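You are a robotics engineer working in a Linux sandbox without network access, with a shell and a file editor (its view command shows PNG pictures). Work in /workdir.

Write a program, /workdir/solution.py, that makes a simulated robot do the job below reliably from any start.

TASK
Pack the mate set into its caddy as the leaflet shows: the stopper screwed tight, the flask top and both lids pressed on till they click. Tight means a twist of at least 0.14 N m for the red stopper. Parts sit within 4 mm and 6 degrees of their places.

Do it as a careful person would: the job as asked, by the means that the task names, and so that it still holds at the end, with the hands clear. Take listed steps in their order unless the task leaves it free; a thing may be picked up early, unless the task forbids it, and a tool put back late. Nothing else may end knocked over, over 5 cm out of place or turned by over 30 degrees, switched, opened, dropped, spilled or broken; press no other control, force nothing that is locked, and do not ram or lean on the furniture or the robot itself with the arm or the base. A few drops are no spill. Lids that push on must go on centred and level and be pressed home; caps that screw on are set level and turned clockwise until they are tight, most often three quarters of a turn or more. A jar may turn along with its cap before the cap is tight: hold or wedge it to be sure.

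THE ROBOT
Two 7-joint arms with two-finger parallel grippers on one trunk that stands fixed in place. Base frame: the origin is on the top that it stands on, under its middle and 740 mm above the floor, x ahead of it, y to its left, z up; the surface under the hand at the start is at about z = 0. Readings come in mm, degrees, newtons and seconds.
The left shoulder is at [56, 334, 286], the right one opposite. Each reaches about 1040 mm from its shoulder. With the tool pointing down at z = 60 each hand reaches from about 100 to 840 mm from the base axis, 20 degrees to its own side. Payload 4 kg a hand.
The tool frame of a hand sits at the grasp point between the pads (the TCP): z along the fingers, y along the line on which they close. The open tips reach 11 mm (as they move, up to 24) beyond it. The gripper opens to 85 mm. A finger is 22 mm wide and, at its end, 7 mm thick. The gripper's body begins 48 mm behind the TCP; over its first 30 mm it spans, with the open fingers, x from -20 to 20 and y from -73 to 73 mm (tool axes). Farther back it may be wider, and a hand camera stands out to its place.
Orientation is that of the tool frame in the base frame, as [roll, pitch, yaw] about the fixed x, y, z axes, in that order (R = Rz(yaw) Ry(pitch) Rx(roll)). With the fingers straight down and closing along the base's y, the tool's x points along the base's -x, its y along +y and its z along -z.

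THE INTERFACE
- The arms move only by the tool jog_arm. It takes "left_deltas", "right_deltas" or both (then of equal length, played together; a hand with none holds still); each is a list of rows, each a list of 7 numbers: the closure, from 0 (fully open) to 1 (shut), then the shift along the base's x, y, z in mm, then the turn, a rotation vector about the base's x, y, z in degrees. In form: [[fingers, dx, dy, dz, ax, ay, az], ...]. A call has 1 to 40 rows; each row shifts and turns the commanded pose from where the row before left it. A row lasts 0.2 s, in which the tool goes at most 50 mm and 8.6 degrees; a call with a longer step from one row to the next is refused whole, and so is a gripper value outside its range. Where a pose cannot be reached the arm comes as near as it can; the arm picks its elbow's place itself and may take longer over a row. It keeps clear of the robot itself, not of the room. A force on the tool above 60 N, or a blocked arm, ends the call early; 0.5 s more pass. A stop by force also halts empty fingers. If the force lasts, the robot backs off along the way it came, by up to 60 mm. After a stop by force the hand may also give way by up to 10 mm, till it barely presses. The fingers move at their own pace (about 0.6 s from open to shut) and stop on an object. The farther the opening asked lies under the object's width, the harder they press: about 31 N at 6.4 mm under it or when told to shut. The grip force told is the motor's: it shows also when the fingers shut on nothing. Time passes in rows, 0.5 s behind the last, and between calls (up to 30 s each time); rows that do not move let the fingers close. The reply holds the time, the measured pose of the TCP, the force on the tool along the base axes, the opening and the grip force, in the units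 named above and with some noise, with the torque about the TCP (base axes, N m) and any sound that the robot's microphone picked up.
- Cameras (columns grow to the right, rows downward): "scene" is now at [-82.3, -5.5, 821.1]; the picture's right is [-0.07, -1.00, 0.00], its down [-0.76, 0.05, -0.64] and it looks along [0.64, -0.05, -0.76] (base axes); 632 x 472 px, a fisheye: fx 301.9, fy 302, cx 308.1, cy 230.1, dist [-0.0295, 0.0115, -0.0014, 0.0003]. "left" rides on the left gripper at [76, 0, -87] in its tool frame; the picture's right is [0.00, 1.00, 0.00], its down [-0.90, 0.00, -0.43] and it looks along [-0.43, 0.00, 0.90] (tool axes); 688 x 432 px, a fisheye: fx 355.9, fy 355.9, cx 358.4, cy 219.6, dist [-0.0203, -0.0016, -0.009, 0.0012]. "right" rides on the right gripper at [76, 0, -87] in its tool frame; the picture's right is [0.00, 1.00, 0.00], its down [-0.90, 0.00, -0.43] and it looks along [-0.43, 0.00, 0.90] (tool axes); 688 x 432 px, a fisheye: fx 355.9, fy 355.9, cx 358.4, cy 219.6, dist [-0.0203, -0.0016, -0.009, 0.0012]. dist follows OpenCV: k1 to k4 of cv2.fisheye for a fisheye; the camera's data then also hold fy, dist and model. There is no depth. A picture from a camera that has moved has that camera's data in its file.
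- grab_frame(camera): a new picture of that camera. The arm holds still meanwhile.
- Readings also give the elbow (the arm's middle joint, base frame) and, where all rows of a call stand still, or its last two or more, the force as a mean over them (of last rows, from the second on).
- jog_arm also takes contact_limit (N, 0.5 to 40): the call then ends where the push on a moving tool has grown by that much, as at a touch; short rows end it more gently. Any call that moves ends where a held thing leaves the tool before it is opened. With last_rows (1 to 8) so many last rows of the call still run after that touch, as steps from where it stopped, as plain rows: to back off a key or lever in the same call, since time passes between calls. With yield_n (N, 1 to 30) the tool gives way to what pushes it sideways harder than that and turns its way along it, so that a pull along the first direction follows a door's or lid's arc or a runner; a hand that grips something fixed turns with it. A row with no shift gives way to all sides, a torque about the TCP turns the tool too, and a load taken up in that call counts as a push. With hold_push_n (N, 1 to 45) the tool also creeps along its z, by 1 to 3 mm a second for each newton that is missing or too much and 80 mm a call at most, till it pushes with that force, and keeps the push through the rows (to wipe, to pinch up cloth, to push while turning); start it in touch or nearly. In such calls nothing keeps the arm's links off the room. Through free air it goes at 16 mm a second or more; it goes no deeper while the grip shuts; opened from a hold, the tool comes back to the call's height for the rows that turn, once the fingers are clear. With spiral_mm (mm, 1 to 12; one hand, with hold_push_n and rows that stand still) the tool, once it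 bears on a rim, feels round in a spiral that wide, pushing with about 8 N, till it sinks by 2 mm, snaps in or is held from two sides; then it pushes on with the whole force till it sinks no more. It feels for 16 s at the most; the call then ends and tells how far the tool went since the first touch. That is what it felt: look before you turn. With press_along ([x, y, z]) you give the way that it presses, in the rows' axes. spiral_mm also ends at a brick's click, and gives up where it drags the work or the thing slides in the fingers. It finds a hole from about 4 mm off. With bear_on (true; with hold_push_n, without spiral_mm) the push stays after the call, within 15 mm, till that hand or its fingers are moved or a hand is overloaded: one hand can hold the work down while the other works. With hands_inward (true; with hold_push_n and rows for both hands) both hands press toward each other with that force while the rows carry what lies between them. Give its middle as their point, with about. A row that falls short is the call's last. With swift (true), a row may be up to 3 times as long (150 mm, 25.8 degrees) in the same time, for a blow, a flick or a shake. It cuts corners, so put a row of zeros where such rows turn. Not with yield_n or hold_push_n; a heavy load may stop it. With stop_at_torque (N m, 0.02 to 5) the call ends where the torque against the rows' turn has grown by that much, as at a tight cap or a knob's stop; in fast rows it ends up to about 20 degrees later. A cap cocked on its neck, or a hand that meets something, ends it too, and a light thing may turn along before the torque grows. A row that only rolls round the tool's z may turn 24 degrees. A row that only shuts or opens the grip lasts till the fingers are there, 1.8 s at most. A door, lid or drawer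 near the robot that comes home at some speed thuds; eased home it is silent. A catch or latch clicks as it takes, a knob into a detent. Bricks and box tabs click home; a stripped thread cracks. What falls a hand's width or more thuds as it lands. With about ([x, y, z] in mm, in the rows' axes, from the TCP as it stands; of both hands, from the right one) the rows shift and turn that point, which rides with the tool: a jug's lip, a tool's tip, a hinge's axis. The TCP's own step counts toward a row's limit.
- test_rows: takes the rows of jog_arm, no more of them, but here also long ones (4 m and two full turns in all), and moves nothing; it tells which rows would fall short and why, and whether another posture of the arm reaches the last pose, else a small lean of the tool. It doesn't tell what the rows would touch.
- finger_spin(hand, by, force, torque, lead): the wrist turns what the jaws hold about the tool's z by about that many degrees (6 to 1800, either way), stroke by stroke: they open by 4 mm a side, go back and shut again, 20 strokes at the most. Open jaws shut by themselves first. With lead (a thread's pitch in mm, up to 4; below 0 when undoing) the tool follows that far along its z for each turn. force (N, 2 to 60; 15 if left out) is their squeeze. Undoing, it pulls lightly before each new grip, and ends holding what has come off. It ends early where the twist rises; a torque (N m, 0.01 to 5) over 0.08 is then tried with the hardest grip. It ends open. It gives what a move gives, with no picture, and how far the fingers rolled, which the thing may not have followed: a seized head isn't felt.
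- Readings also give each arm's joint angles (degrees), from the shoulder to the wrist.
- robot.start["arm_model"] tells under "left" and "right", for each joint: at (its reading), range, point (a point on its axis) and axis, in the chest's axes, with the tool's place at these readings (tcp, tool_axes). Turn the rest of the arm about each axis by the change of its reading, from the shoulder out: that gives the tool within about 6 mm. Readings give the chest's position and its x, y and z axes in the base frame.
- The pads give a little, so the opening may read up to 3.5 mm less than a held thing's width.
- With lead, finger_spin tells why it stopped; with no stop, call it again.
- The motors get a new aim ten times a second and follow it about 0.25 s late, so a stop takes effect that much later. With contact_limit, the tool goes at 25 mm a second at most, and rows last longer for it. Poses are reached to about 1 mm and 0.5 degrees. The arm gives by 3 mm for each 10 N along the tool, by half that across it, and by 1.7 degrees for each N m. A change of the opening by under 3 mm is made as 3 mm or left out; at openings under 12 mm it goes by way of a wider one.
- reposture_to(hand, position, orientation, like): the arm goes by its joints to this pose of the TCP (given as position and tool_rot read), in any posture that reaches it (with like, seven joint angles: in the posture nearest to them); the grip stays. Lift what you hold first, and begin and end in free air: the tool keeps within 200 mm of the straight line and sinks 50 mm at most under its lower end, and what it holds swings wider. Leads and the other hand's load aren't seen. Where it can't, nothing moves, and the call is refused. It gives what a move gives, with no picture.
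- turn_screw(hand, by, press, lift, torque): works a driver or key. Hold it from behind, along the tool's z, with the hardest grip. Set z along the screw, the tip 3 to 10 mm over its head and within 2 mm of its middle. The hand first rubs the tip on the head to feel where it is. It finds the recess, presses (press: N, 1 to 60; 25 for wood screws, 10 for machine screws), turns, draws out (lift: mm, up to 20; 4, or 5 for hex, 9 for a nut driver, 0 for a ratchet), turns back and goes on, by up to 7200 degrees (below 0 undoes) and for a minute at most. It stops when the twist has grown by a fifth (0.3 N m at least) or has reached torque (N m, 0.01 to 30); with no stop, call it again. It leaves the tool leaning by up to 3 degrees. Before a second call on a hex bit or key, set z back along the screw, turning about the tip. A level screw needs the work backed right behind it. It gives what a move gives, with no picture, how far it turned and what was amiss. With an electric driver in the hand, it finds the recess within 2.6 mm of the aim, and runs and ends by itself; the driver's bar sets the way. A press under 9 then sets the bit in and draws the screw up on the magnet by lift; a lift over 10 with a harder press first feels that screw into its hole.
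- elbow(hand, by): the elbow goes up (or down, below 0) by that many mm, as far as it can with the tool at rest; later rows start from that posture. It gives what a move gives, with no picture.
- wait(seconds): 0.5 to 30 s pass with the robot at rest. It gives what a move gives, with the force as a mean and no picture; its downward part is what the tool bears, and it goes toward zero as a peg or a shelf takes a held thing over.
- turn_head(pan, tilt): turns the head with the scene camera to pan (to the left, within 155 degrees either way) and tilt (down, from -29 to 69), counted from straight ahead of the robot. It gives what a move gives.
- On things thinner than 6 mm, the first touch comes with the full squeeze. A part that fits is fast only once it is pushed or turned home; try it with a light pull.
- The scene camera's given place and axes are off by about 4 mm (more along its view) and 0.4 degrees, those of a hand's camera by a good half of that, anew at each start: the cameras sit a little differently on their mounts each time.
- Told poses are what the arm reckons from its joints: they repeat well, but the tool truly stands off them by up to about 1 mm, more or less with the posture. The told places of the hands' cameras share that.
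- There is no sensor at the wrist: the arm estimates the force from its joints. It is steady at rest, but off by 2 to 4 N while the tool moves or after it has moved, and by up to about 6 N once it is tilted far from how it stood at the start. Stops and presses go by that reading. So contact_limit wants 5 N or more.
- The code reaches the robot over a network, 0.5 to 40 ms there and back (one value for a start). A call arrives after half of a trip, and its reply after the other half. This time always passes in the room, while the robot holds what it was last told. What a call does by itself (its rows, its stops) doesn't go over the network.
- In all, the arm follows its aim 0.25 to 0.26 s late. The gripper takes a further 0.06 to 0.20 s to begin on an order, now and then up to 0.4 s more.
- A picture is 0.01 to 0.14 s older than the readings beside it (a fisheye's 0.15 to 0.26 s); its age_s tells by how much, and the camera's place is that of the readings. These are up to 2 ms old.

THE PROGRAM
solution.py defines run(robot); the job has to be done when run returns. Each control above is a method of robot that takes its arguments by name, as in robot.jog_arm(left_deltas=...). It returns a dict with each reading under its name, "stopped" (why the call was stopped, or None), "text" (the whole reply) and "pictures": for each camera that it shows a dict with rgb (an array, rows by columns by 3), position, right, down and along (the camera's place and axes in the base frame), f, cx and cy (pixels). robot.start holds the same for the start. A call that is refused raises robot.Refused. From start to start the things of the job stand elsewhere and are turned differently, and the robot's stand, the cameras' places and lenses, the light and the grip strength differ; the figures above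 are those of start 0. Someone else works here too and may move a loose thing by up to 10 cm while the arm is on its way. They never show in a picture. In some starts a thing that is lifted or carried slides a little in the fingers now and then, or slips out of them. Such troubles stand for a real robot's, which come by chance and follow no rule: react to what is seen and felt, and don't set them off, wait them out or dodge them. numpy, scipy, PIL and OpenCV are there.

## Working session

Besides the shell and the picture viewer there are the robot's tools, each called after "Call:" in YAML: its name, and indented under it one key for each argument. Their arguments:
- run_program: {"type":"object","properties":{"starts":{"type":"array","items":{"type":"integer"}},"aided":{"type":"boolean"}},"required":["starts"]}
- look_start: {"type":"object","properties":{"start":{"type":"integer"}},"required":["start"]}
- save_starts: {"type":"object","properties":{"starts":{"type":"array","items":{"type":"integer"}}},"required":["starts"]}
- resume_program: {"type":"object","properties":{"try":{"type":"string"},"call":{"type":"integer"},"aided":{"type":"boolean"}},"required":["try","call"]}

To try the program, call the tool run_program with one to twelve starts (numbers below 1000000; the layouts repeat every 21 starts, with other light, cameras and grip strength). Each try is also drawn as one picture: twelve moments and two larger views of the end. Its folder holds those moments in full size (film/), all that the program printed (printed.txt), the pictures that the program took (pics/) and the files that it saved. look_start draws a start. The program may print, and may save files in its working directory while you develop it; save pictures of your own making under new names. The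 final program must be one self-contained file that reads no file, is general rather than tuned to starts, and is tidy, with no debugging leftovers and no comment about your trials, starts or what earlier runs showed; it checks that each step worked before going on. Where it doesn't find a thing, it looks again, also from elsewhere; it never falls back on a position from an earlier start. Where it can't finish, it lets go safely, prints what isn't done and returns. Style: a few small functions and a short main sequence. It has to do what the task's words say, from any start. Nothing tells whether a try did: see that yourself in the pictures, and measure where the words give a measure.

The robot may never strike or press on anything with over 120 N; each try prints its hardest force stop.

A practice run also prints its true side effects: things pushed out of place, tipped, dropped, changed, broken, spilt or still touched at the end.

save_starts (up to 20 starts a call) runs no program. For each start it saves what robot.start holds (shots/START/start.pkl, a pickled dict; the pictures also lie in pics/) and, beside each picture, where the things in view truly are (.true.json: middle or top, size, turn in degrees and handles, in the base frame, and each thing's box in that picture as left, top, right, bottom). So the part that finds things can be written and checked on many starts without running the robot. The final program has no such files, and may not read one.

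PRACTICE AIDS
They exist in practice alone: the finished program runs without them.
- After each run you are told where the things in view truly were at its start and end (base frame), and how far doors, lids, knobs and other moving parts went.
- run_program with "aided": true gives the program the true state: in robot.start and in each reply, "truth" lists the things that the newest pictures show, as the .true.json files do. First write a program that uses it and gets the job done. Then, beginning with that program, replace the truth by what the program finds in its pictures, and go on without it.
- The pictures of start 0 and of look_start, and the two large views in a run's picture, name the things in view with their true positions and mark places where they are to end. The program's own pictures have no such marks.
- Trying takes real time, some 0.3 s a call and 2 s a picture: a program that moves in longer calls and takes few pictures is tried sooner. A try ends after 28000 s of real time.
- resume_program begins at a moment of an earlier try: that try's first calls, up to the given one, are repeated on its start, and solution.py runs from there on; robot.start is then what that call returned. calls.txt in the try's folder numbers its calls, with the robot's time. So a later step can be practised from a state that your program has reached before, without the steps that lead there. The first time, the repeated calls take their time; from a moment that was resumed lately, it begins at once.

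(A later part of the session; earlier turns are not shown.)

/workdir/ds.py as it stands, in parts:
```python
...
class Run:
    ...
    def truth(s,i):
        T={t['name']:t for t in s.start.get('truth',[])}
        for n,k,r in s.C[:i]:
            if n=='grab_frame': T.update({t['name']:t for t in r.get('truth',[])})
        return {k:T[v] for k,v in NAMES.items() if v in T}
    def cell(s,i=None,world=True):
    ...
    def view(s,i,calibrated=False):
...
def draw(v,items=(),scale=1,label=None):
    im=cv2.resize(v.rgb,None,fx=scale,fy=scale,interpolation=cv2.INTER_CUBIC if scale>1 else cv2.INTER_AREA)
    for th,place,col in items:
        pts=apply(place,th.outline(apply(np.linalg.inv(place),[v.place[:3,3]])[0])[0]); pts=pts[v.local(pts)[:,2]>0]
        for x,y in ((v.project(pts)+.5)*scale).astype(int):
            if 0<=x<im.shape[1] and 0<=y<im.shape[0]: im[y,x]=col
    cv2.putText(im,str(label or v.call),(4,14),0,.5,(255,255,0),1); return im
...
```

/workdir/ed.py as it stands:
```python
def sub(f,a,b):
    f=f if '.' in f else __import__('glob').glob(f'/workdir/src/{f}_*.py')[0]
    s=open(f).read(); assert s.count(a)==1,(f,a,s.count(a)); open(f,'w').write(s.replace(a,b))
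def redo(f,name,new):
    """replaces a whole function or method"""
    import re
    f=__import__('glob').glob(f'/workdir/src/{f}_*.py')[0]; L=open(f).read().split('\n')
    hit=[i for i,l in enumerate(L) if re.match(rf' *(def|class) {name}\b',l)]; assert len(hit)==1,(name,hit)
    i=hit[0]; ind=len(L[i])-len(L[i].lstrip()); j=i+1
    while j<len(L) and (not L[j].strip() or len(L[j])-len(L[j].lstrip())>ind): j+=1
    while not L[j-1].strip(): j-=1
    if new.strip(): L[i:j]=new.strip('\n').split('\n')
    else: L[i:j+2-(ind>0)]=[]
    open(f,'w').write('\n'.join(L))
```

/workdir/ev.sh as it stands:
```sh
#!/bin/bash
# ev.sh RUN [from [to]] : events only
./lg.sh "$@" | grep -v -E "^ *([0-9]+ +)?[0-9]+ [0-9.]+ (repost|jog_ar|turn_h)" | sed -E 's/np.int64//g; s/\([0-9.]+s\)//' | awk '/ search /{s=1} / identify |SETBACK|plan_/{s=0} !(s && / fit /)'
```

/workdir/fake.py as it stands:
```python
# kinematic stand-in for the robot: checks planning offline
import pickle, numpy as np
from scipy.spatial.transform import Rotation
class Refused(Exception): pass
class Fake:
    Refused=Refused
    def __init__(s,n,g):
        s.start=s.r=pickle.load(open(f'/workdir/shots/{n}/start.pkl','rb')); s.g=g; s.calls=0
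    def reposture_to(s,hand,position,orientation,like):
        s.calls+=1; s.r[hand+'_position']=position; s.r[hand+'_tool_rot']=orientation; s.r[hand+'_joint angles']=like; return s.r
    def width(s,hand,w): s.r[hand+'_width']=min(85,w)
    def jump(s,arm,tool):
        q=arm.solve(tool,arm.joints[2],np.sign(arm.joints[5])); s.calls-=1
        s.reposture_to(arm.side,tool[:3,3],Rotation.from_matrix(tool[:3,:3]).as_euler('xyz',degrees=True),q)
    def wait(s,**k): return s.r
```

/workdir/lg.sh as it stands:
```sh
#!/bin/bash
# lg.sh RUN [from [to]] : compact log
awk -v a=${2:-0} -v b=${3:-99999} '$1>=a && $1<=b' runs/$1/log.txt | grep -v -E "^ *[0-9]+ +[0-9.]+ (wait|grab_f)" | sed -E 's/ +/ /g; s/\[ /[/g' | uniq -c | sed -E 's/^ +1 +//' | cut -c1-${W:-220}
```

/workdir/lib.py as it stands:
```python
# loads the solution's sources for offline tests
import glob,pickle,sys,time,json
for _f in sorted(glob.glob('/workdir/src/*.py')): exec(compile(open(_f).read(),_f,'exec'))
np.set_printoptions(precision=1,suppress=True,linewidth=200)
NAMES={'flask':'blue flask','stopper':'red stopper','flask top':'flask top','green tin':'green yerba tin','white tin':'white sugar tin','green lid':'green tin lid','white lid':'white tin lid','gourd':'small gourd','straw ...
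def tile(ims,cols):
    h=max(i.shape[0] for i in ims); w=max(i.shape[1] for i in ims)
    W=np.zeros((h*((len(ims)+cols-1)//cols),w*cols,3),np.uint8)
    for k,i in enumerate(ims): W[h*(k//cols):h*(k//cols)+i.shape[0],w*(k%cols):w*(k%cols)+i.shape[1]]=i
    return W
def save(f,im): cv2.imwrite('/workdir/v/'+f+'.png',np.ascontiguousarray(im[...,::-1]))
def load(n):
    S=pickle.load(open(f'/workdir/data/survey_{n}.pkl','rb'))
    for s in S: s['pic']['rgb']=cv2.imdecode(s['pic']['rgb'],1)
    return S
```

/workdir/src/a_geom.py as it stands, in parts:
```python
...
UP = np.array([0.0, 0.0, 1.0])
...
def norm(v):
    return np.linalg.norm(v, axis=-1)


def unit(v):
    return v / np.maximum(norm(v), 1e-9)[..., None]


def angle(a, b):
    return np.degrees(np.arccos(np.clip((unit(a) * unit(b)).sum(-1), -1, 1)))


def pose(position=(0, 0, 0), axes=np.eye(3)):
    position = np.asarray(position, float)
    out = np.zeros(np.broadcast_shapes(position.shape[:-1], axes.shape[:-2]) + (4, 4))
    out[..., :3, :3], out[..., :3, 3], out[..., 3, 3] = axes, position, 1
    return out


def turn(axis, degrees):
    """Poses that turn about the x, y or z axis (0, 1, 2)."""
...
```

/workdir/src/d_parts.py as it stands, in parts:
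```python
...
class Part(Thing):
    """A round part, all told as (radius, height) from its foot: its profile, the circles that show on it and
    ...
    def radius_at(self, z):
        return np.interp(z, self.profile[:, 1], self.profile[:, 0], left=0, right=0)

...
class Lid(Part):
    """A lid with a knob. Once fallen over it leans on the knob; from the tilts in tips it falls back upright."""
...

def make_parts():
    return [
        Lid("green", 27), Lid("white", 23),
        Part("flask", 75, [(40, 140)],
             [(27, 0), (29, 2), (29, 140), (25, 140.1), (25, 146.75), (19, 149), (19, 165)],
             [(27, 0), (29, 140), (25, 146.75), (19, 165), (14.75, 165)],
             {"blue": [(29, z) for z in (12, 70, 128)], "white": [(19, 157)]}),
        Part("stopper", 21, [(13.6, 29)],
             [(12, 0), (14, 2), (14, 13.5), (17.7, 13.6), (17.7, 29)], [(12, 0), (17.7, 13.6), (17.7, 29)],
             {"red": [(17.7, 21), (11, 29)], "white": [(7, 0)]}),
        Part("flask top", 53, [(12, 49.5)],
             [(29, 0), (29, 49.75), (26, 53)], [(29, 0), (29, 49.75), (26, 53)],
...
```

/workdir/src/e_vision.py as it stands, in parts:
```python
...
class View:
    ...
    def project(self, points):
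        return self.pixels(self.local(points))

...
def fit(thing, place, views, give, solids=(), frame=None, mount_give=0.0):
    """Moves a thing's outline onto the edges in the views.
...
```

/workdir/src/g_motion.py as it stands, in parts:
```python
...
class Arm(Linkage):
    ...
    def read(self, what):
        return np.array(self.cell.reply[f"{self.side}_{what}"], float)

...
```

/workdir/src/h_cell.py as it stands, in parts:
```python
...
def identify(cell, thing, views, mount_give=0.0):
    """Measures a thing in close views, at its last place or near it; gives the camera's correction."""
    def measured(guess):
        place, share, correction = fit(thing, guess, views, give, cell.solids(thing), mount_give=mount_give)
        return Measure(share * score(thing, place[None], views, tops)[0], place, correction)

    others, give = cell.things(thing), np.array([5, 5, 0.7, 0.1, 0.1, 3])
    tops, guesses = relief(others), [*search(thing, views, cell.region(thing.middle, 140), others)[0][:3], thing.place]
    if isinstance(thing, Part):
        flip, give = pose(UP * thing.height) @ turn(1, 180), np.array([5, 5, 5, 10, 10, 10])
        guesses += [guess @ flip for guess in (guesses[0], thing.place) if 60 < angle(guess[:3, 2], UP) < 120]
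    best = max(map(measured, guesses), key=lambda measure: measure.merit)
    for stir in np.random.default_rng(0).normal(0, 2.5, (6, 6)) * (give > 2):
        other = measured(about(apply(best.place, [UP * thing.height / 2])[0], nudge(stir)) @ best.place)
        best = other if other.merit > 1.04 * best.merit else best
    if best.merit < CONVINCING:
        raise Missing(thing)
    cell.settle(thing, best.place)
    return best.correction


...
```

```bash
cd /workdir; cat t_v.py t_d2.py ds.py; python3 t_d2.py 035
```

```text
exec(open('bench.py').read())
ims=[]
for n,i in ((116,430),(119,448),(122,404),(123,465),(121,521),(113,448)):
    R=Run(f'034_start{n}'); v=R.view(i); m=np.array(R.truth(i)['green lid']['centre']); x,y=v.project(m).astype(int)
    im=np.pad(v.rgb,((150,150),(150,150),(0,0)))[y+20:y+280,x:x+300]; im=cv2.resize(im,None,fx=1.4,fy=1.4); cv2.putText(im,f'{n} {i}',(4,14),0,.5,(255,255,0),1); ims.append(im)
save('a',tile(ims,3))
exec(open('bench.py').read())
for name in sorted(k for k in os.listdir('keep') if k.startswith(sys.argv[1])):
    R=Run(name); o=[]
    for i,l in R.events(r'DROPPING'):
        part=re.search(r'DROPPING (.*) (seat|way)',l); how=part[2]; part=part[1]
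        if len(sys.argv)>2 and part not in sys.argv[2:]: continue
        j=next((j for j,l in R.events(rf'plan_move {part}') if j>i),None); k,g=[(j,l) for j,l in R.events(rf'measure_grip {part}') if j<=i][-1]
        side=[l for l in R.log if re.match(rf' *{i} +[\d.]+ (jog|rep)',l)][0]; side='left' if ' l p' in side else 'right'
        a=R.truth(k)[part]; b=R.truth(j or 9999)[part]; d=np.array(R.reply(i)[side+'_position'])-R.reply(k)[side+'_position']; m=a['centre']+d
        o.append(f"{part} {how} from {m.round()} -> {norm((b['centre']-m)[:2]):.0f} mm z{b['centre'][2]:.0f} t{b['tilt']}")
    print(name[9:],' | '.join(o))
# recorded runs as data: Run(name).views(a,b) for calls a..b
exec(open('/workdir/lib.py').read())
import re,os,copy
class _R:
    Refused=Exception
class Run:
    def __init__(s,name):
        s.name=name; s.start,s.C=pickle.load(open(f'/workdir/runs/{name}/calls.pkl','rb')); s.log=open(f'/workdir/runs/{name}/log.txt').read().split('\n')
        s.files=[f for f in sorted(glob.glob(f'/workdir/keep/{name}/*.png'),key=lambda f:int(os.path.basename(f).split('_')[0])) if '/000_' not in f]
        s.ctx={}; s.mounts=[]
        for l in s.log:
            m=re.match(r' *(\d+) +[\d.]+ grab_f (\S*) (\w+)',l)
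            if m: s.ctx[int(m[1])]=m[2]; side=m[3]
            m=re.match(r' *(\d+) .*identify caddy.*mount \[([^]]*)\] (\[[^]]*\])',l)
            if m: s.mounts.append((int(m[1]),side,pose(np.array(m[2].split(),float),Rotation.from_rotvec(eval(m[3]),degrees=True).as_matrix())))
        s.pics=list(s.ctx); s.surveyed=next((int(l.split()[0]) for l in s.log if re.match(r' *\d+ +[\d.]+ +survey ',l)),None)
    def events(s,pat): return [(int(l.split()[0]),l) for l in s.log if re.search(pat,l)]
    def reply(s,i): return next(r for n,k,r in s.C[:i][::-1] if isinstance(r,dict) and 'clock' in r)
    def truth(s,i):
        T={t['name']:t for t in s.start.get('truth',[])}
        for n,k,r in s.C[:i]:
            if n=='grab_frame': T.update({t['name']:t for t in r.get('truth',[])})
        return {k:T[v] for k,v in NAMES.items() if v in T}
    def cell(s,i=None,world=True):
        r=_R(); r.start=s.start; c=Cell(r)
        if i: c.reply=s.reply(i)
        if world:
            W=pickle.load(open(f'/workdir/runs/{s.name}/world.pkl','rb')); c.table=Solid(W['table'],TABLE); c.bare=W['bare']; c.clutter=[Solid(p,h) for p,h in W['clutter']]
            T=s.truth(max(i or 0,s.surveyed))
            for t in (c.leaflet,c.caddy,*c.parts.values()):
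                t.place=W['places'].get(t.name); u=T.get(t.name)
                if u and not isinstance(t,Part): t.place=pose(np.array(u['centre'])*(1,1,0))@turn(2,u['yaw'])
                elif u and (u['tilt']<4 or t.place is None or norm(t.middle-u['centre'])>20): t.place=pose(np.array(u['centre'])-UP*t.height/2)
        return c
    def view(s,i,calibrated=False):
        n,k,r=s.C[i-1]; side=k['camera']; p=dict(r['pictures'][side]); p['rgb']=cv2.imread(s.files[p['rgb']])[...,::-1].copy()
        c=s.cell(i,False); axes=Rotation.from_matrix(np.c_[p['right'],p['down'],p['along']]).as_matrix()
        if side=='scene': v=View(p,pose(p['position'],axes),c.robot_balls())
        else:
            tool=pose(c.reply[side+'_position'],axes@CAMERA[:3,:3].T); mount=CAMERA
            for j,sd,m in s.mounts:
                if sd==side and (j<i or calibrated): mount=mount@m
            v=View(p,tool@mount,c.robot_balls(),tool)
        v.call,v.side=i,side; return v
    def views(s,a,b,**k): return [s.view(i,**k) for i in s.pics if a<=i<=b]
def draw(v,items=(),scale=1,label=None):
    im=cv2.resize(v.rgb,None,fx=scale,fy=scale,interpolation=cv2.INTER_CUBIC if scale>1 else cv2.INTER_AREA)
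    for th,place,col in items:
        pts=apply(place,th.outline(apply(np.linalg.inv(place),[v.place[:3,3]])[0])[0]); pts=pts[v.local(pts)[:,2]>0]
        for x,y in ((v.project(pts)+.5)*scale).astype(int):
            if 0<=x<im.shape[1] and 0<=y<im.shape[0]: im[y,x]=col
    cv2.putText(im,str(label or v.call),(4,14),0,.5,(255,255,0),1); return im
if __name__=='__main__':
    R=Run(sys.argv[1]); V=R.views(int(sys.argv[2]),int(sys.argv[3])); sc=float(sys.argv[4]) if len(sys.argv)>4 else .5
    save('a',tile([draw(v,scale=sc) for v in V],max(1,int(2.1/sc))))
126 flask way from [434.  94. 230.] -> 155 mm z29 t90 | green tin seat from [535. 102. 150.] -> 2 mm z62 t0 | gourd way from [528. -45. 154.] -> 179 mm z40 t98
127 stopper way from [ 585. -188.  239.] -> 136 mm z18 t93 | white tin seat from [ 569. -201.  143.] -> 81 mm z41 t129 | brush seat from [ 545. -256.  166.] -> 180 mm z11 t94
128 stopper way from [536. 300. 239.] -> 243 mm z18 t93 | gourd seat from [602. 178. 121.] -> 1 mm z51 t0 | brush way from [326. 140. 179.] -> 110 mm z6 t89
129 stopper way from [ 623. -160.  264.] -> 1292 mm z-725 t180 | white lid way from [ 595. -167.  269.] -> 19 mm z131 t16 | straw way from [525. -53. 192.] -> 113 mm z6 t90
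130 green lid seat from [394. -28. 166.] -> 83 mm z20 t130 | white lid seat from [456.  24. 168.] -> 182 mm z14 t0 | brush way from [511. 100. 222.] -> 127 mm z3 t94
131 stopper way from [551. -17. 248.] -> 87 mm z18 t71 | flask top way from [551. -11. 273.] -> 59 mm z27 t180
132 white tin seat from [ 618. -247.  119.] -> 23 mm z67 t86 | green lid seat from [ 639. -183.  150.] -> 143 mm z14 t0 | brush seat from [ 557. -252.  180.] -> 198 mm z14 t89
133 green tin seat from [538. -48. 130.] -> 12 mm z81 t27 | straw seat from [476. -53. 154.] -> 82 mm z52 t90 | brush seat from [ 448. -108.  157.] -> 4 mm z87 t5
134 flask way from [602. 126. 204.] -> 14 mm z83 t0 | white lid seat from [521. 245.  83.] -> 296 mm z22 t0 | brush seat from [493. 301. 108.] -> 343 mm z83 t3
135 stopper way from [674. 249. 248.] -> 43 mm z15 t180
136 flask top seat from [616. 296. 269.] -> 236 mm z35 t180
137 flask way from [440.  97. 224.] -> 14 mm z83 t0 | white lid seat from [573. 125. 164.] -> 84 mm z15 t139 | gourd seat from [584.  52. 113.] -> 1 mm z51 t0
```

```bash
cd /workdir; W=200 ./ev.sh 035_start131 | grep -n "flask top" | head -40; echo; W=200 ./ev.sh 035_start136 | grep "flask top" | head -40
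```

```text
10:46 88.0 search flask top v10 [0.66, 0.54, 0.5, 0.47] [717.3 -146.8 32. ] T14 err[3.3 -1.8 -1. ] t14 
22:63 131.5 search flask top v13 [0.67, 0.51, 0.5, 0.46] [716.5 -145.7 35.4] T16 err[2.5 -0.7 2.4] t14 
37:113 241.7 DROP PLAN {'stopper': 'way', 'flask top': 'way', 'green tin': 'way'}
76:229 531.6 plan_move flask top right (37, 180) h44 cost 1.8 
77:236 542.1 search flask top v2 [0.61, 0.44, 0.4, 0.38] [713.4 -145.6 32. ] T15 err[-0.6 -0.6 -1. ] t14 
78:236 542.1 identify flask top [713.8 -145.1 32.2] T14 err[-0.2 -0.1 -0.8] t14 share 0.88 like 0.62 
79:236 542.1 plan_move flask top right (12, 0) h47 cost 1.0 
80:240 548.0 fit flask top v3 share 0.88 [714. -145.2 32.3] T14 err[-0. -0.2 -0.7] t14 
81:246 556.2 measure_grip flask top share 0.91 grip [-7. 0. 46.9] was [-7.1 0. 47.3] tilted 0.2 [714.1 -145.7 82.6] T14 err[0.1 0.3 0.6] t14 
82:248 559.8 DROPPING flask top way [550.8 -8.3 294.7]
83:251 564.6 SETBACK the flask top slipped out of the fingers
84:263 589.1 search flask top v2 [0.69, 0.51, 0.49, 0.49] [599. -43.2 31.1] T3 err[-1. -0.2 4.1] t180 
85:266 592.4 search flask top v3 [0.72, 0.54, 0.53, 0.51] [599. -43.1 28.2] T6 err[-1. -0.1 1.2] t180 
86:266 592.4 plan_move flask top right (12, 180) h47 cost 1.0 
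87:276 612.7 search flask top v2 [0.62, 0.44, 0.42, 0.4] [599.4 -42.4 29.2] T1 err[-0.6 0.6 2.2] t180 
88:276 612.7 identify flask top [599.5 -42.9 29.5] T0 err[-0.5 0.1 2.5] t180 share 0.65 like 0.64 
89:276 612.7 plan_move flask top right (12, 180) h47 cost 1.0 
90:283 632.6 fit flask top v3 share 0.65 [599.4 -42.9 29.5] T0 err[-0.6 0.1 2.5] t180 
91:289 641.0 measure_grip flask top share 0.61 grip [7.1 0.4 47.4] was [6.6 0. 47.1] tilted 0.9 [599.2 -43.8 78.7] T1 err[-0.8 0.2 2.7] t180 
92:294 648.3 measure_grip flask top share 0.69 grip [6.8 0.2 48. ] was [7.1 0.4 47.4] tilted 0.1 [529. 12.7 255.9] T0 err[-1. 0.7 1.9] t179 
95:297 651.2 measure_grip flask top share 0.69 grip [6.7 0.3 48. ] was [7.1 0.4 47.4] tilted 0.0 [528.6 12.7 229.1] T0 err[-0.4 0.7 2.1] t180 
98:301 655.2 measure_grip flask top share 0.68 grip [7. 0.4 48. ] was [6.7 0.3 48. ] tilted 0.5 [528.6 12.7 221.8] T1 err[-0.4 0.7 1.8] t180 
100:303 674.1 SETBACK the flask top doesn't go in
101:308 678.5 measure_grip flask top share 0.69 grip [6.9 0.3 47.9] was [7. 0.4 48. ] tilted 0.1 [528.5 13.1 256. ] T0 err[-0.5 0.1 2. ] t179 
104:311 681.3 measure_grip flask top share 0.69 grip [6.9 0.4 48. ] was [7. 0.4 48. ] tilted 0.2 [528. 13. 229.3] T0 err[-1. 1. 2.3] t179 
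107:315 685.5 measure_grip flask top share 0.69 grip [7. 0.4 47.9] was [6.9 0.4 48. ] tilted 0.1 [527.8 12.7 221.5] T1 err[-1.2 0.7 1.5] t180 
109:317 704.4 SETBACK the flask top doesn't go in
110:322 708.6 measure_grip flask top share 0.68 grip [6.8 0.5 47.6] was [7. 0.4 47.9] tilted 0.3 [528.6 14. 257.4] T0 err[-0.4 1. 2.4] t179 
113:325 711.5 measure_grip flask top share 0.69 grip [6.8 0.6 47.6] was [7. 0.4 47.9] tilted 0.3 [527.9 12.5 228.8] T0 err[-1.1 0.5 1.8] t179 
116:329 715.6 measure_grip flask top share 0.70 grip [6.8 0.6 47.5] was [6.8 0.6 47.6] tilted 0.1 [528.9 13.9 221.8] T0 err[-0.1 0.9 1.8] t179 
118:331 734.6 SETBACK the flask top doesn't go in
119:336 751.9 measure_grip flask top share 0.58 grip [8. 0.3 55.7] was [6.8 0.6 47.5] tilted 1.6 [522.1 -121.3 108.5] T2 err[-1.9 1.7 -1.5] t178 
120:340 759.4 plan_move flask top left (0, 0) h48 cost 0.7 
121:352 783.6 search flask top v2 [0.64, 0.43, 0.42, 0.4] [525.7 -124. 28.3] T1 err[1.7 -1. -81.7] t178 
122:352 783.6 identify flask top [525.1 -124.3 28.7] T0 err[1.1 -1.3 -81.3] t178 share 0.75 like 0.64 
123:352 783.6 plan_move flask top left (0, 0) h35 cost 0.5 
124:356 788.8 fit flask top v3 share 0.74 [525.1 -124.3 28.9] T0 err[1.1 -1.3 -81.1] t178 
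125:362 797.2 measure_grip flask top share 0.72 grip [0.3 -0.1 34.4] was [0.1 0. 34.7] tilted 0.4 [525. -124.2 78.9] T0 err[1. -0.2 2.9] t180 
126:367 803.7 measure_grip flask top share 0.76 grip [0.3 0.1 34.2] was [0.3 -0.1 34.4] tilted 0.3 [528.3 13. 256.9] T0 err[1.3 0. 2.9] t180 
129:370 806.6 measure_grip flask top share 0.73 grip [0.3 0.1 34.2] was [0.3 -0.1 34.4] tilted 0.2 [529.7 12.5 229.3] T0 err[0.7 -0.5 3.3] t180 

45 81.2 search flask top v10 [0.64, 0.59, 0.46, 0.44] [779.4 320.5 34.3] T13 err[4.4 1.5 3.3] t11 
50 101.3 search flask top v11 [0.66, 0.54, 0.46, 0.46] [778.3 319.5 33.3] T12 err[3.3 0.5 2.3] t11 
123 285.7 DROP PLAN {'green lid': 'way', 'white lid': 'way', 'flask top': 'seat'}
201 496.6 plan_move flask top left (12, 0) h47 cost 1.0 
213 524.9 search flask top v2 [0.62, 0.43, 0.42, 0.37] [774.5 319.6 29.9] T11 err[-0.5 0.6 -1.1] t11 
213 524.9 identify flask top [775. 319.7 30.7] T11 err[0. 0.7 -0.3] t11 share 0.83 like 0.63 
213 524.9 plan_move flask top left (12, 180) h40 cost 0.8 
217 530.6 fit flask top v3 share 0.81 [775. 319.8 30.5] T11 err[0. 0.8 -0.5] t11 
223 539.0 measure_grip flask top share 0.93 grip [4.4 0.2 39.6] was [5.5 0. 39.8] tilted 0.1 [775.3 320.6 80.9] T11 err[-0.7 1.6 -1.1] t11 
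226 543.9 DROPPING flask top seat [614.4 296.8 281.7]
229 548.7 SETBACK the flask top slipped out of the fingers
240 567.3 search flask top v2 [0.65, 0.54, 0.49, 0.45] [831.5 195.1 30.7] T3 err[3.5 2.1 -4.3] t180 
243 572.9 search flask top v3 [0.68, 0.53, 0.52, 0.47] [830.5 193.7 28.7] T5 err[2.5 0.7 -6.3] t180 
243 572.9 plan_move flask top left (12, 0) h40 cost 0.8 
251 586.3 search flask top v2 [0.5, 0.41, 0.4, 0.39] [831. 193.6 34. ] T7 err[3. 0.6 -1. ] t180 
251 586.3 SETBACK the flask top isn't where it was
262 608.9 search flask top v2 [0.64, 0.5, 0.48, 0.47] [831.1 193.6 28.8] T4 err[3.1 0.6 -6.2] t180 
266 617.8 search flask top v3 [0.68, 0.5, 0.5, 0.49] [830.7 193.2 30.2] T6 err[2.7 0.2 -4.8] t180 
266 617.8 plan_move flask top left (12, 0) h40 cost 0.8 
274 631.2 search flask top v2 [0.51, 0.43, 0.4, 0.39] [829.6 191.2 29.5] T8 err[1.6 -1.8 -5.5] t180 
274 631.2 SETBACK the flask top isn't where it was
285 653.6 search flask top v2 [0.64, 0.5, 0.47, 0.44] [829.8 193.9 31.1] T4 err[1.8 0.9 -3.9] t180 
289 662.4 search flask top v3 [0.68, 0.51, 0.49, 0.45] [827.9 194.4 33.1] T2 err[-0.1 1.4 -1.9] t180 
318 716.5 search flask top v10 [0.68, 0.49, 0.48, 0.47] [827.9 194.4 33.1] T2 err[-0.1 1.4 -1.9] t180 
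327 738.5 search flask top v12 [0.68, 0.51, 0.51, 0.46] [827.9 194.4 33.1] T2 err[-0.1 1.4 -1.9] t180 
327 738.5 plan_move flask top left (12, 0) h47 cost 1.0 
337 762.2 search flask top v2 [0.55, 0.41, 0.41, 0.4] [828. 196.2 34. ] T3 err[-0. 3.2 -1. ] t180 
337 762.2 identify flask top [827.3 195.2 33.4] T3 err[-0.7 2.2 -1.6] t180 share 0.45 like 0.54 
337 762.2 plan_move flask top left (25, 180) h46 cost 1.4 
341 770.1 fit flask top v3 share 0.45 [827.9 194.6 33. ] T1 err[-0.1 1.6 -2. ] t180 
341 770.1 SETBACK the flask top isn't where it was
341 770.1 plan_move flask top left (37, 180) h49 cost 1.9 
351 790.1 search flask top v2 [0.54, 0.42, 0.41, 0.41] [827. 194.4 32.4] T2 err[-1. 1.4 -2.6] t180 
351 790.1 identify flask top [827.9 194.3 32. ] T1 err[-0.1 1.3 -3. ] t180 share 0.49 like 0.53 
351 790.1 plan_move flask top left (12, 0) h47 cost 1.0 
355 799.4 fit flask top v3 share 0.43 [827.2 195. 32.7] T3 err[-0.8 2. -2.3] t180 
355 799.4 SETBACK the flask top isn't where it was
355 799.4 plan_move flask top left (25, 0) h49 cost 2.0 
362 810.1 search flask top v2 [0.54, 0.44, 0.41, 0.4] [824.9 193.3 36.9] T7 err[-3.1 0.3 1.9] t180 
362 810.1 identify flask top [827.9 194.6 33.5] T180 err[-0.1 1.6 -1.5] t180 share 0.85 like 0.44 
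```

```bash
cd /workdir; cat > t_v2.py <<'E'
exec(open('bench.py').read())
ims=[]
for n,name,a,b in eval(sys.argv[1]):
    R=Run(n)
    for i in [k for k in R.pics if a<=k<=b]:
        v=R.view(i); m=np.array(R.truth(i)[name]['centre']); x,y=v.project(m).astype(int)
        if not (0<x<688 and 0<y<432): continue
        im=np.pad(v.rgb,((150,150),(150,150),(0,0)))[y+20:y+280,x:x+300]; im=cv2.resize(im,None,fx=1.2,fy=1.2); cv2.putText(im,f'{n[9:]} {i}',(4,14),0,.5,(255,255,0),1); ims.append(im)
save('a',tile(ims,4))
E
python3 t_v2.py "[('035_start131','flask top',229,246),('035_start131','flask top',267,289),('035_start136','flask top',244,251),('035_start136','flask top',356,362)]"
```

```text
(no output)
```

View /workdir/v/a.png

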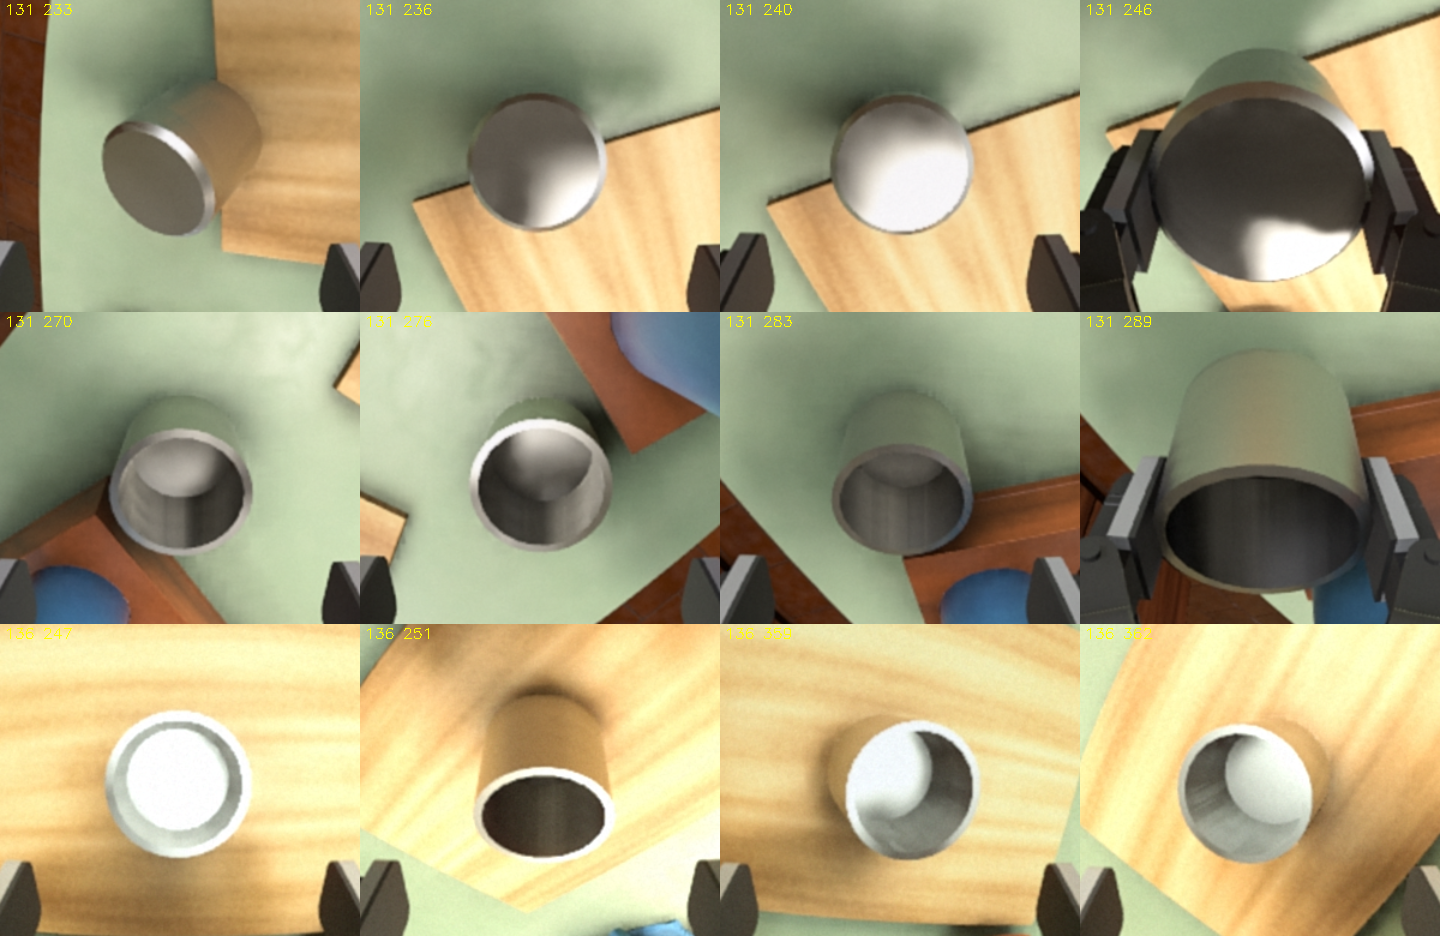

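```bash
cd /workdir; cat > t_cup.py <<'E'
exec(open('bench.py').read())
ims=[]
for n,cs in (('035_start131',(270,276,283)),('035_start136',(247,251,359,362))):
    R=Run(n); c=R.cell(cs[0]); V=[R.view(i) for i in cs]; T=R.truth(cs[0])['flask top']
    def mk(ri,zf):
        p=Part("flask top", 53, [(12, 49.5)],[(29, 0), (29, 49.75), (26, 53)], [(29, 0), (29, 49.75), (26, 53),(ri,0)]+([(ri-.01,zf)] if zf else []),{"steel": [(29, 45), (19, 53), (8, 53)]})
        def shows(points,eye):
            rays = points[:, None] + unit(eye - points)[:, None] * (1.5 * 1.3 ** np.arange(18))[:, None]
            r=norm(rays[..., :2])
            return ((r >= p.radius_at(rays[..., 2]) - 0.3)|((r<ri+.3)&(rays[...,2]<(zf or 50)+.1))).all(1)
        p.shows=shows; return p
    start=pose(np.array(T['centre'])+UP*26.5)@turn(1,180)
    for ri in (24,24.5,25,25.25,25.5,26):
        print(n,ri,round(fit(mk(ri,0),start,V,(3,3,3,3,3,0))[1],3))
    for zf in (46,47,48,49,50,51,52):
        pl,s,_=fit(mk(25.25,zf),start,V,(3,3,3,3,3,0)); print(n,'zf',zf,round(s,3),pl[:3,3])
    p=mk(25.25,50); pl=fit(p,start,V,(3,3,3,3,3,0))[0]
    for v in V:
        im=draw(v,[(p,pl,(255,0,0))],2); x,y=(v.project(np.array(T['centre']))*2).astype(int); ims.append(np.pad(im,((300,300),(300,300),(0,0)))[y+100:y+500,x+120:x+480])
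save('a',tile(ims,4))
E
python3 t_cup.py
```

```text
035_start131 24 0.599
035_start131 24.5 0.591
035_start131 25 0.734
035_start131 25.25 0.806
035_start131 25.5 0.806
035_start131 26 0.725
035_start131 zf 46 0.785 [599.4 -43.   52.8]
035_start131 zf 47 0.788 [599.4 -43.   52.8]
035_start131 zf 48 0.771 [599.5 -43.   52.9]
035_start131 zf 49 0.738 [599.5 -43.   52.9]
035_start131 zf 50 0.733 [599.5 -43.   52.9]
035_start131 zf 51 0.735 [599.5 -43.   52.8]
035_start131 zf 52 0.662 [599.5 -43.   52.9]
035_start136 24 0.507
035_start136 24.5 0.561
035_start136 25 0.752
035_start136 25.25 0.792
035_start136 25.5 0.775
035_start136 26 0.596
035_start136 zf 46 0.818 [827.8 194.5  60.1]
035_start136 zf 47 0.816 [827.8 194.5  60.1]
035_start136 zf 48 0.754 [827.8 194.5  60.2]
035_start136 zf 49 0.712 [827.8 194.5  60.1]
035_start136 zf 50 0.699 [827.8 194.5  60.1]
035_start136 zf 51 0.7 [827.8 194.5  60.1]
035_start136 zf 52 0.653 [827.8 194.5  60.1]
```

View /workdir/v/a.png

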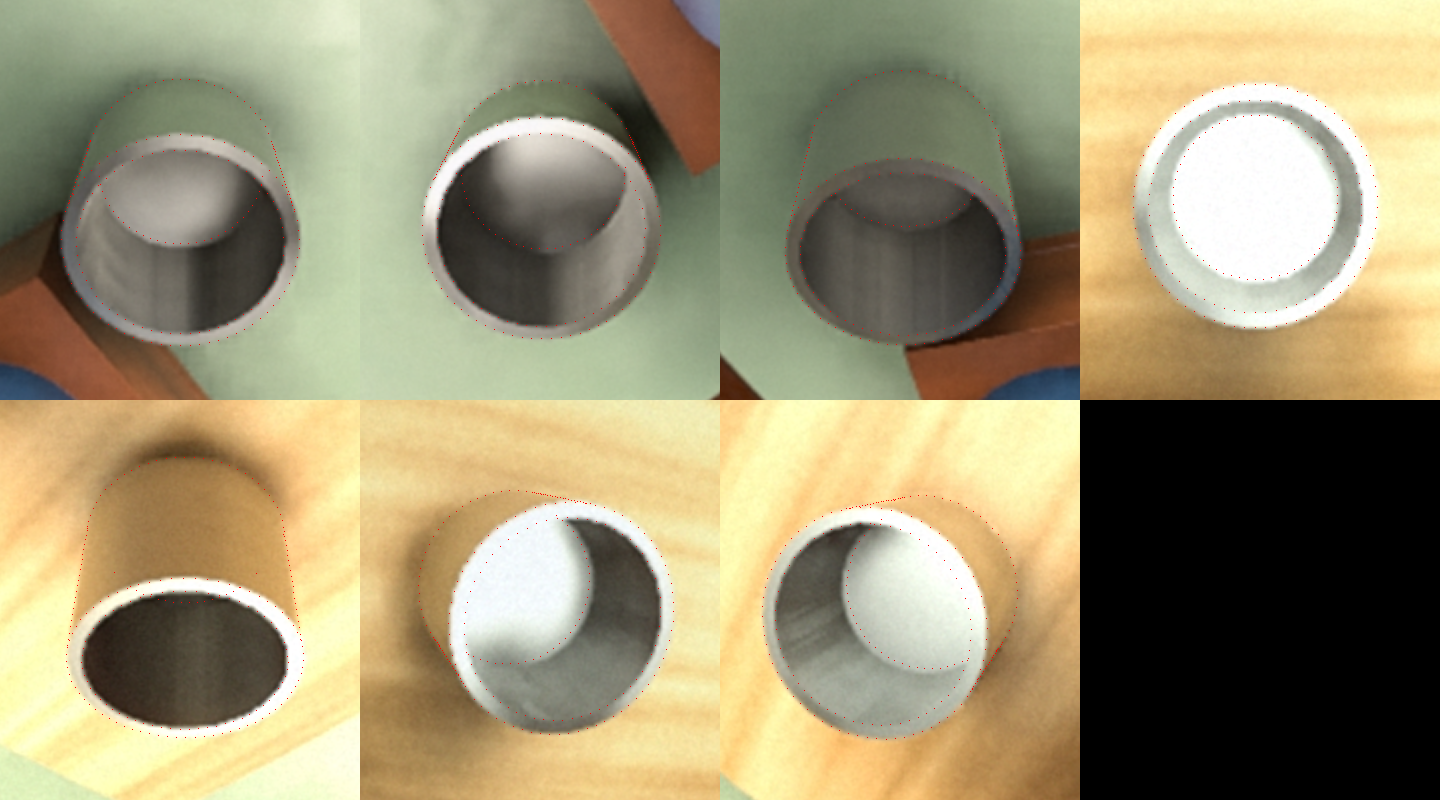

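```bash
cd /workdir; cat > /tmp/e.py <<'E'
exec(open('ed.py').read())
sub('d','''def make_parts():
    return [
        Lid("green", 27), Lid("white", 23),
''','''class Cup(Part):
    """The flask top. Once overturned it shows the floor of its hollow."""

    BORE, DEPTH = 25.3, 46.5

    def __init__(self):
        super().__init__("flask top", 53, [(12, 49.5)], [(29, 0), (29, 49.75), (26, 53)],
                         [(29, 0), (29, 49.75), (26, 53), (self.BORE, 0), (self.BORE, self.DEPTH)],
                         {"steel": [(29, 45), (19, 53), (8, 53), (27, 0), (15, self.DEPTH)]})

    def shows(self, points, eye):
        at_mouth = points + (eye - points) * points[:, 2:] / (points[:, 2:] - min(eye[2], -1e-3))
        within = np.maximum(norm(points[:, :2]), norm(at_mouth[:, :2])) < self.BORE + 0.01
        return super().shows(points, eye) | (within & (points[:, 2] <= self.DEPTH) & (eye[2] < 0))


def make_parts():
    return [
        Lid("green", 27), Lid("white", 23), Cup(),
''')
sub('d','''        Part("flask top", 53, [(12, 49.5)],
             [(29, 0), (29, 49.75), (26, 53)], [(29, 0), (29, 49.75), (26, 53)],
             {"steel": [(29, 45), (19, 53), (8, 53)]}),
''','')
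sub('h','''        guesses += [guess @ flip for guess in (guesses[0], thing.place) if 60 < angle(guess[:3, 2], UP) < 120]
''','''        guesses += [guess @ flip for guess in (guesses[0], thing.place)
                    if isinstance(thing, Cup) or 60 < angle(guess[:3, 2], UP) < 120]
''')
E
python3 /tmp/e.py; cat lib.py | head -20; cat t_id2.py
```

```text
# loads the solution's sources for offline tests
import glob,pickle,sys,time,json
for _f in sorted(glob.glob('/workdir/src/*.py')): exec(compile(open(_f).read(),_f,'exec'))
np.set_printoptions(precision=1,suppress=True,linewidth=200)
NAMES={'flask':'blue flask','stopper':'red stopper','flask top':'flask top','green tin':'green yerba tin','white tin':'white sugar tin','green lid':'green tin lid','white lid':'white tin lid','gourd':'small gourd','straw':'metal straw','brush':'straw brush','caddy':'mate caddy','leaflet':'mate set leaflet'}
def tile(ims,cols):
    h=max(i.shape[0] for i in ims); w=max(i.shape[1] for i in ims)
    W=np.zeros((h*((len(ims)+cols-1)//cols),w*cols,3),np.uint8)
    for k,i in enumerate(ims): W[h*(k//cols):h*(k//cols)+i.shape[0],w*(k%cols):w*(k%cols)+i.shape[1]]=i
    return W
def save(f,im): cv2.imwrite('/workdir/v/'+f+'.png',np.ascontiguousarray(im[...,::-1]))
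def load(n):
    S=pickle.load(open(f'/workdir/data/survey_{n}.pkl','rb'))
    for s in S: s['pic']['rgb']=cv2.imdecode(s['pic']['rgb'],1)
    return S
# identify for thin parts on the recorded inspect views, with gives
exec(open('bench.py').read())
src=open('src/h_cell.py').read(); body=src[src.index('def identify'):src.index('def find_again')]
VAR={}
for nm,g in (('5/10','[5, 5, 5, 10, 10, 10]'),):
    ns=dict(globals()); exec(body.replace('[5, 5, 5, 10, 10, 10]',g),ns); VAR[nm]=ns['identify']
for n in sorted(os.listdir('keep'))[int(sys.argv[1])::2]:
    if not n.startswith(('026','027')): continue
    R=Run(n); c0=R.cell(); V0=R.views(0,R.surveyed); B=balance(c0,V0); out=[]
    ins=[i for i in R.pics if 'inspect' in R.ctx[i]]
    for a,b in zip(ins[::2],ins[1::2]):
        l=next((l for i,l in R.events(r'  search ') if i==b),None)
        if not l: continue
        name=re.search(r'search (.*?) v\d',l)[1]
        if name not in('straw','brush'): continue
        c=R.cell(b); c.clutter=find_stand(c0); V=[R.view(a),R.view(b)]; balance(c,V,B); th=c.parts[name]; T=R.truth(b)[name]
        for p in c.parts.values(): p.packed=p is not th and norm(p.middle-seat_of(c,p).place[:3,3]-UP*p.height/2)<15
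        p0=shifted(th.place,(2,-2,1)); o=[]
        for nm,f in VAR.items():
            th.place=p0; th.lost=False
            try:
                f(c,th,V); s=fit(th,th.place,V,(1,)*6,c.solids(th))[1]; m=score(th,th.place[None],V,relief(c.things(th)))[0]
                o.append(f"{s:.2f}*{m:.2f} e{norm(th.middle-T['centre']):.1f} T{angle(th.place[:3,2],UP):.0f}/{T['tilt']}")
            except Missing: o.append('MISS')
        out.append(f"{name}@{b} "+' ~ '.join(o).replace('0.','.'))
    print(n[4:],' | '.join(out),flush=True)
```

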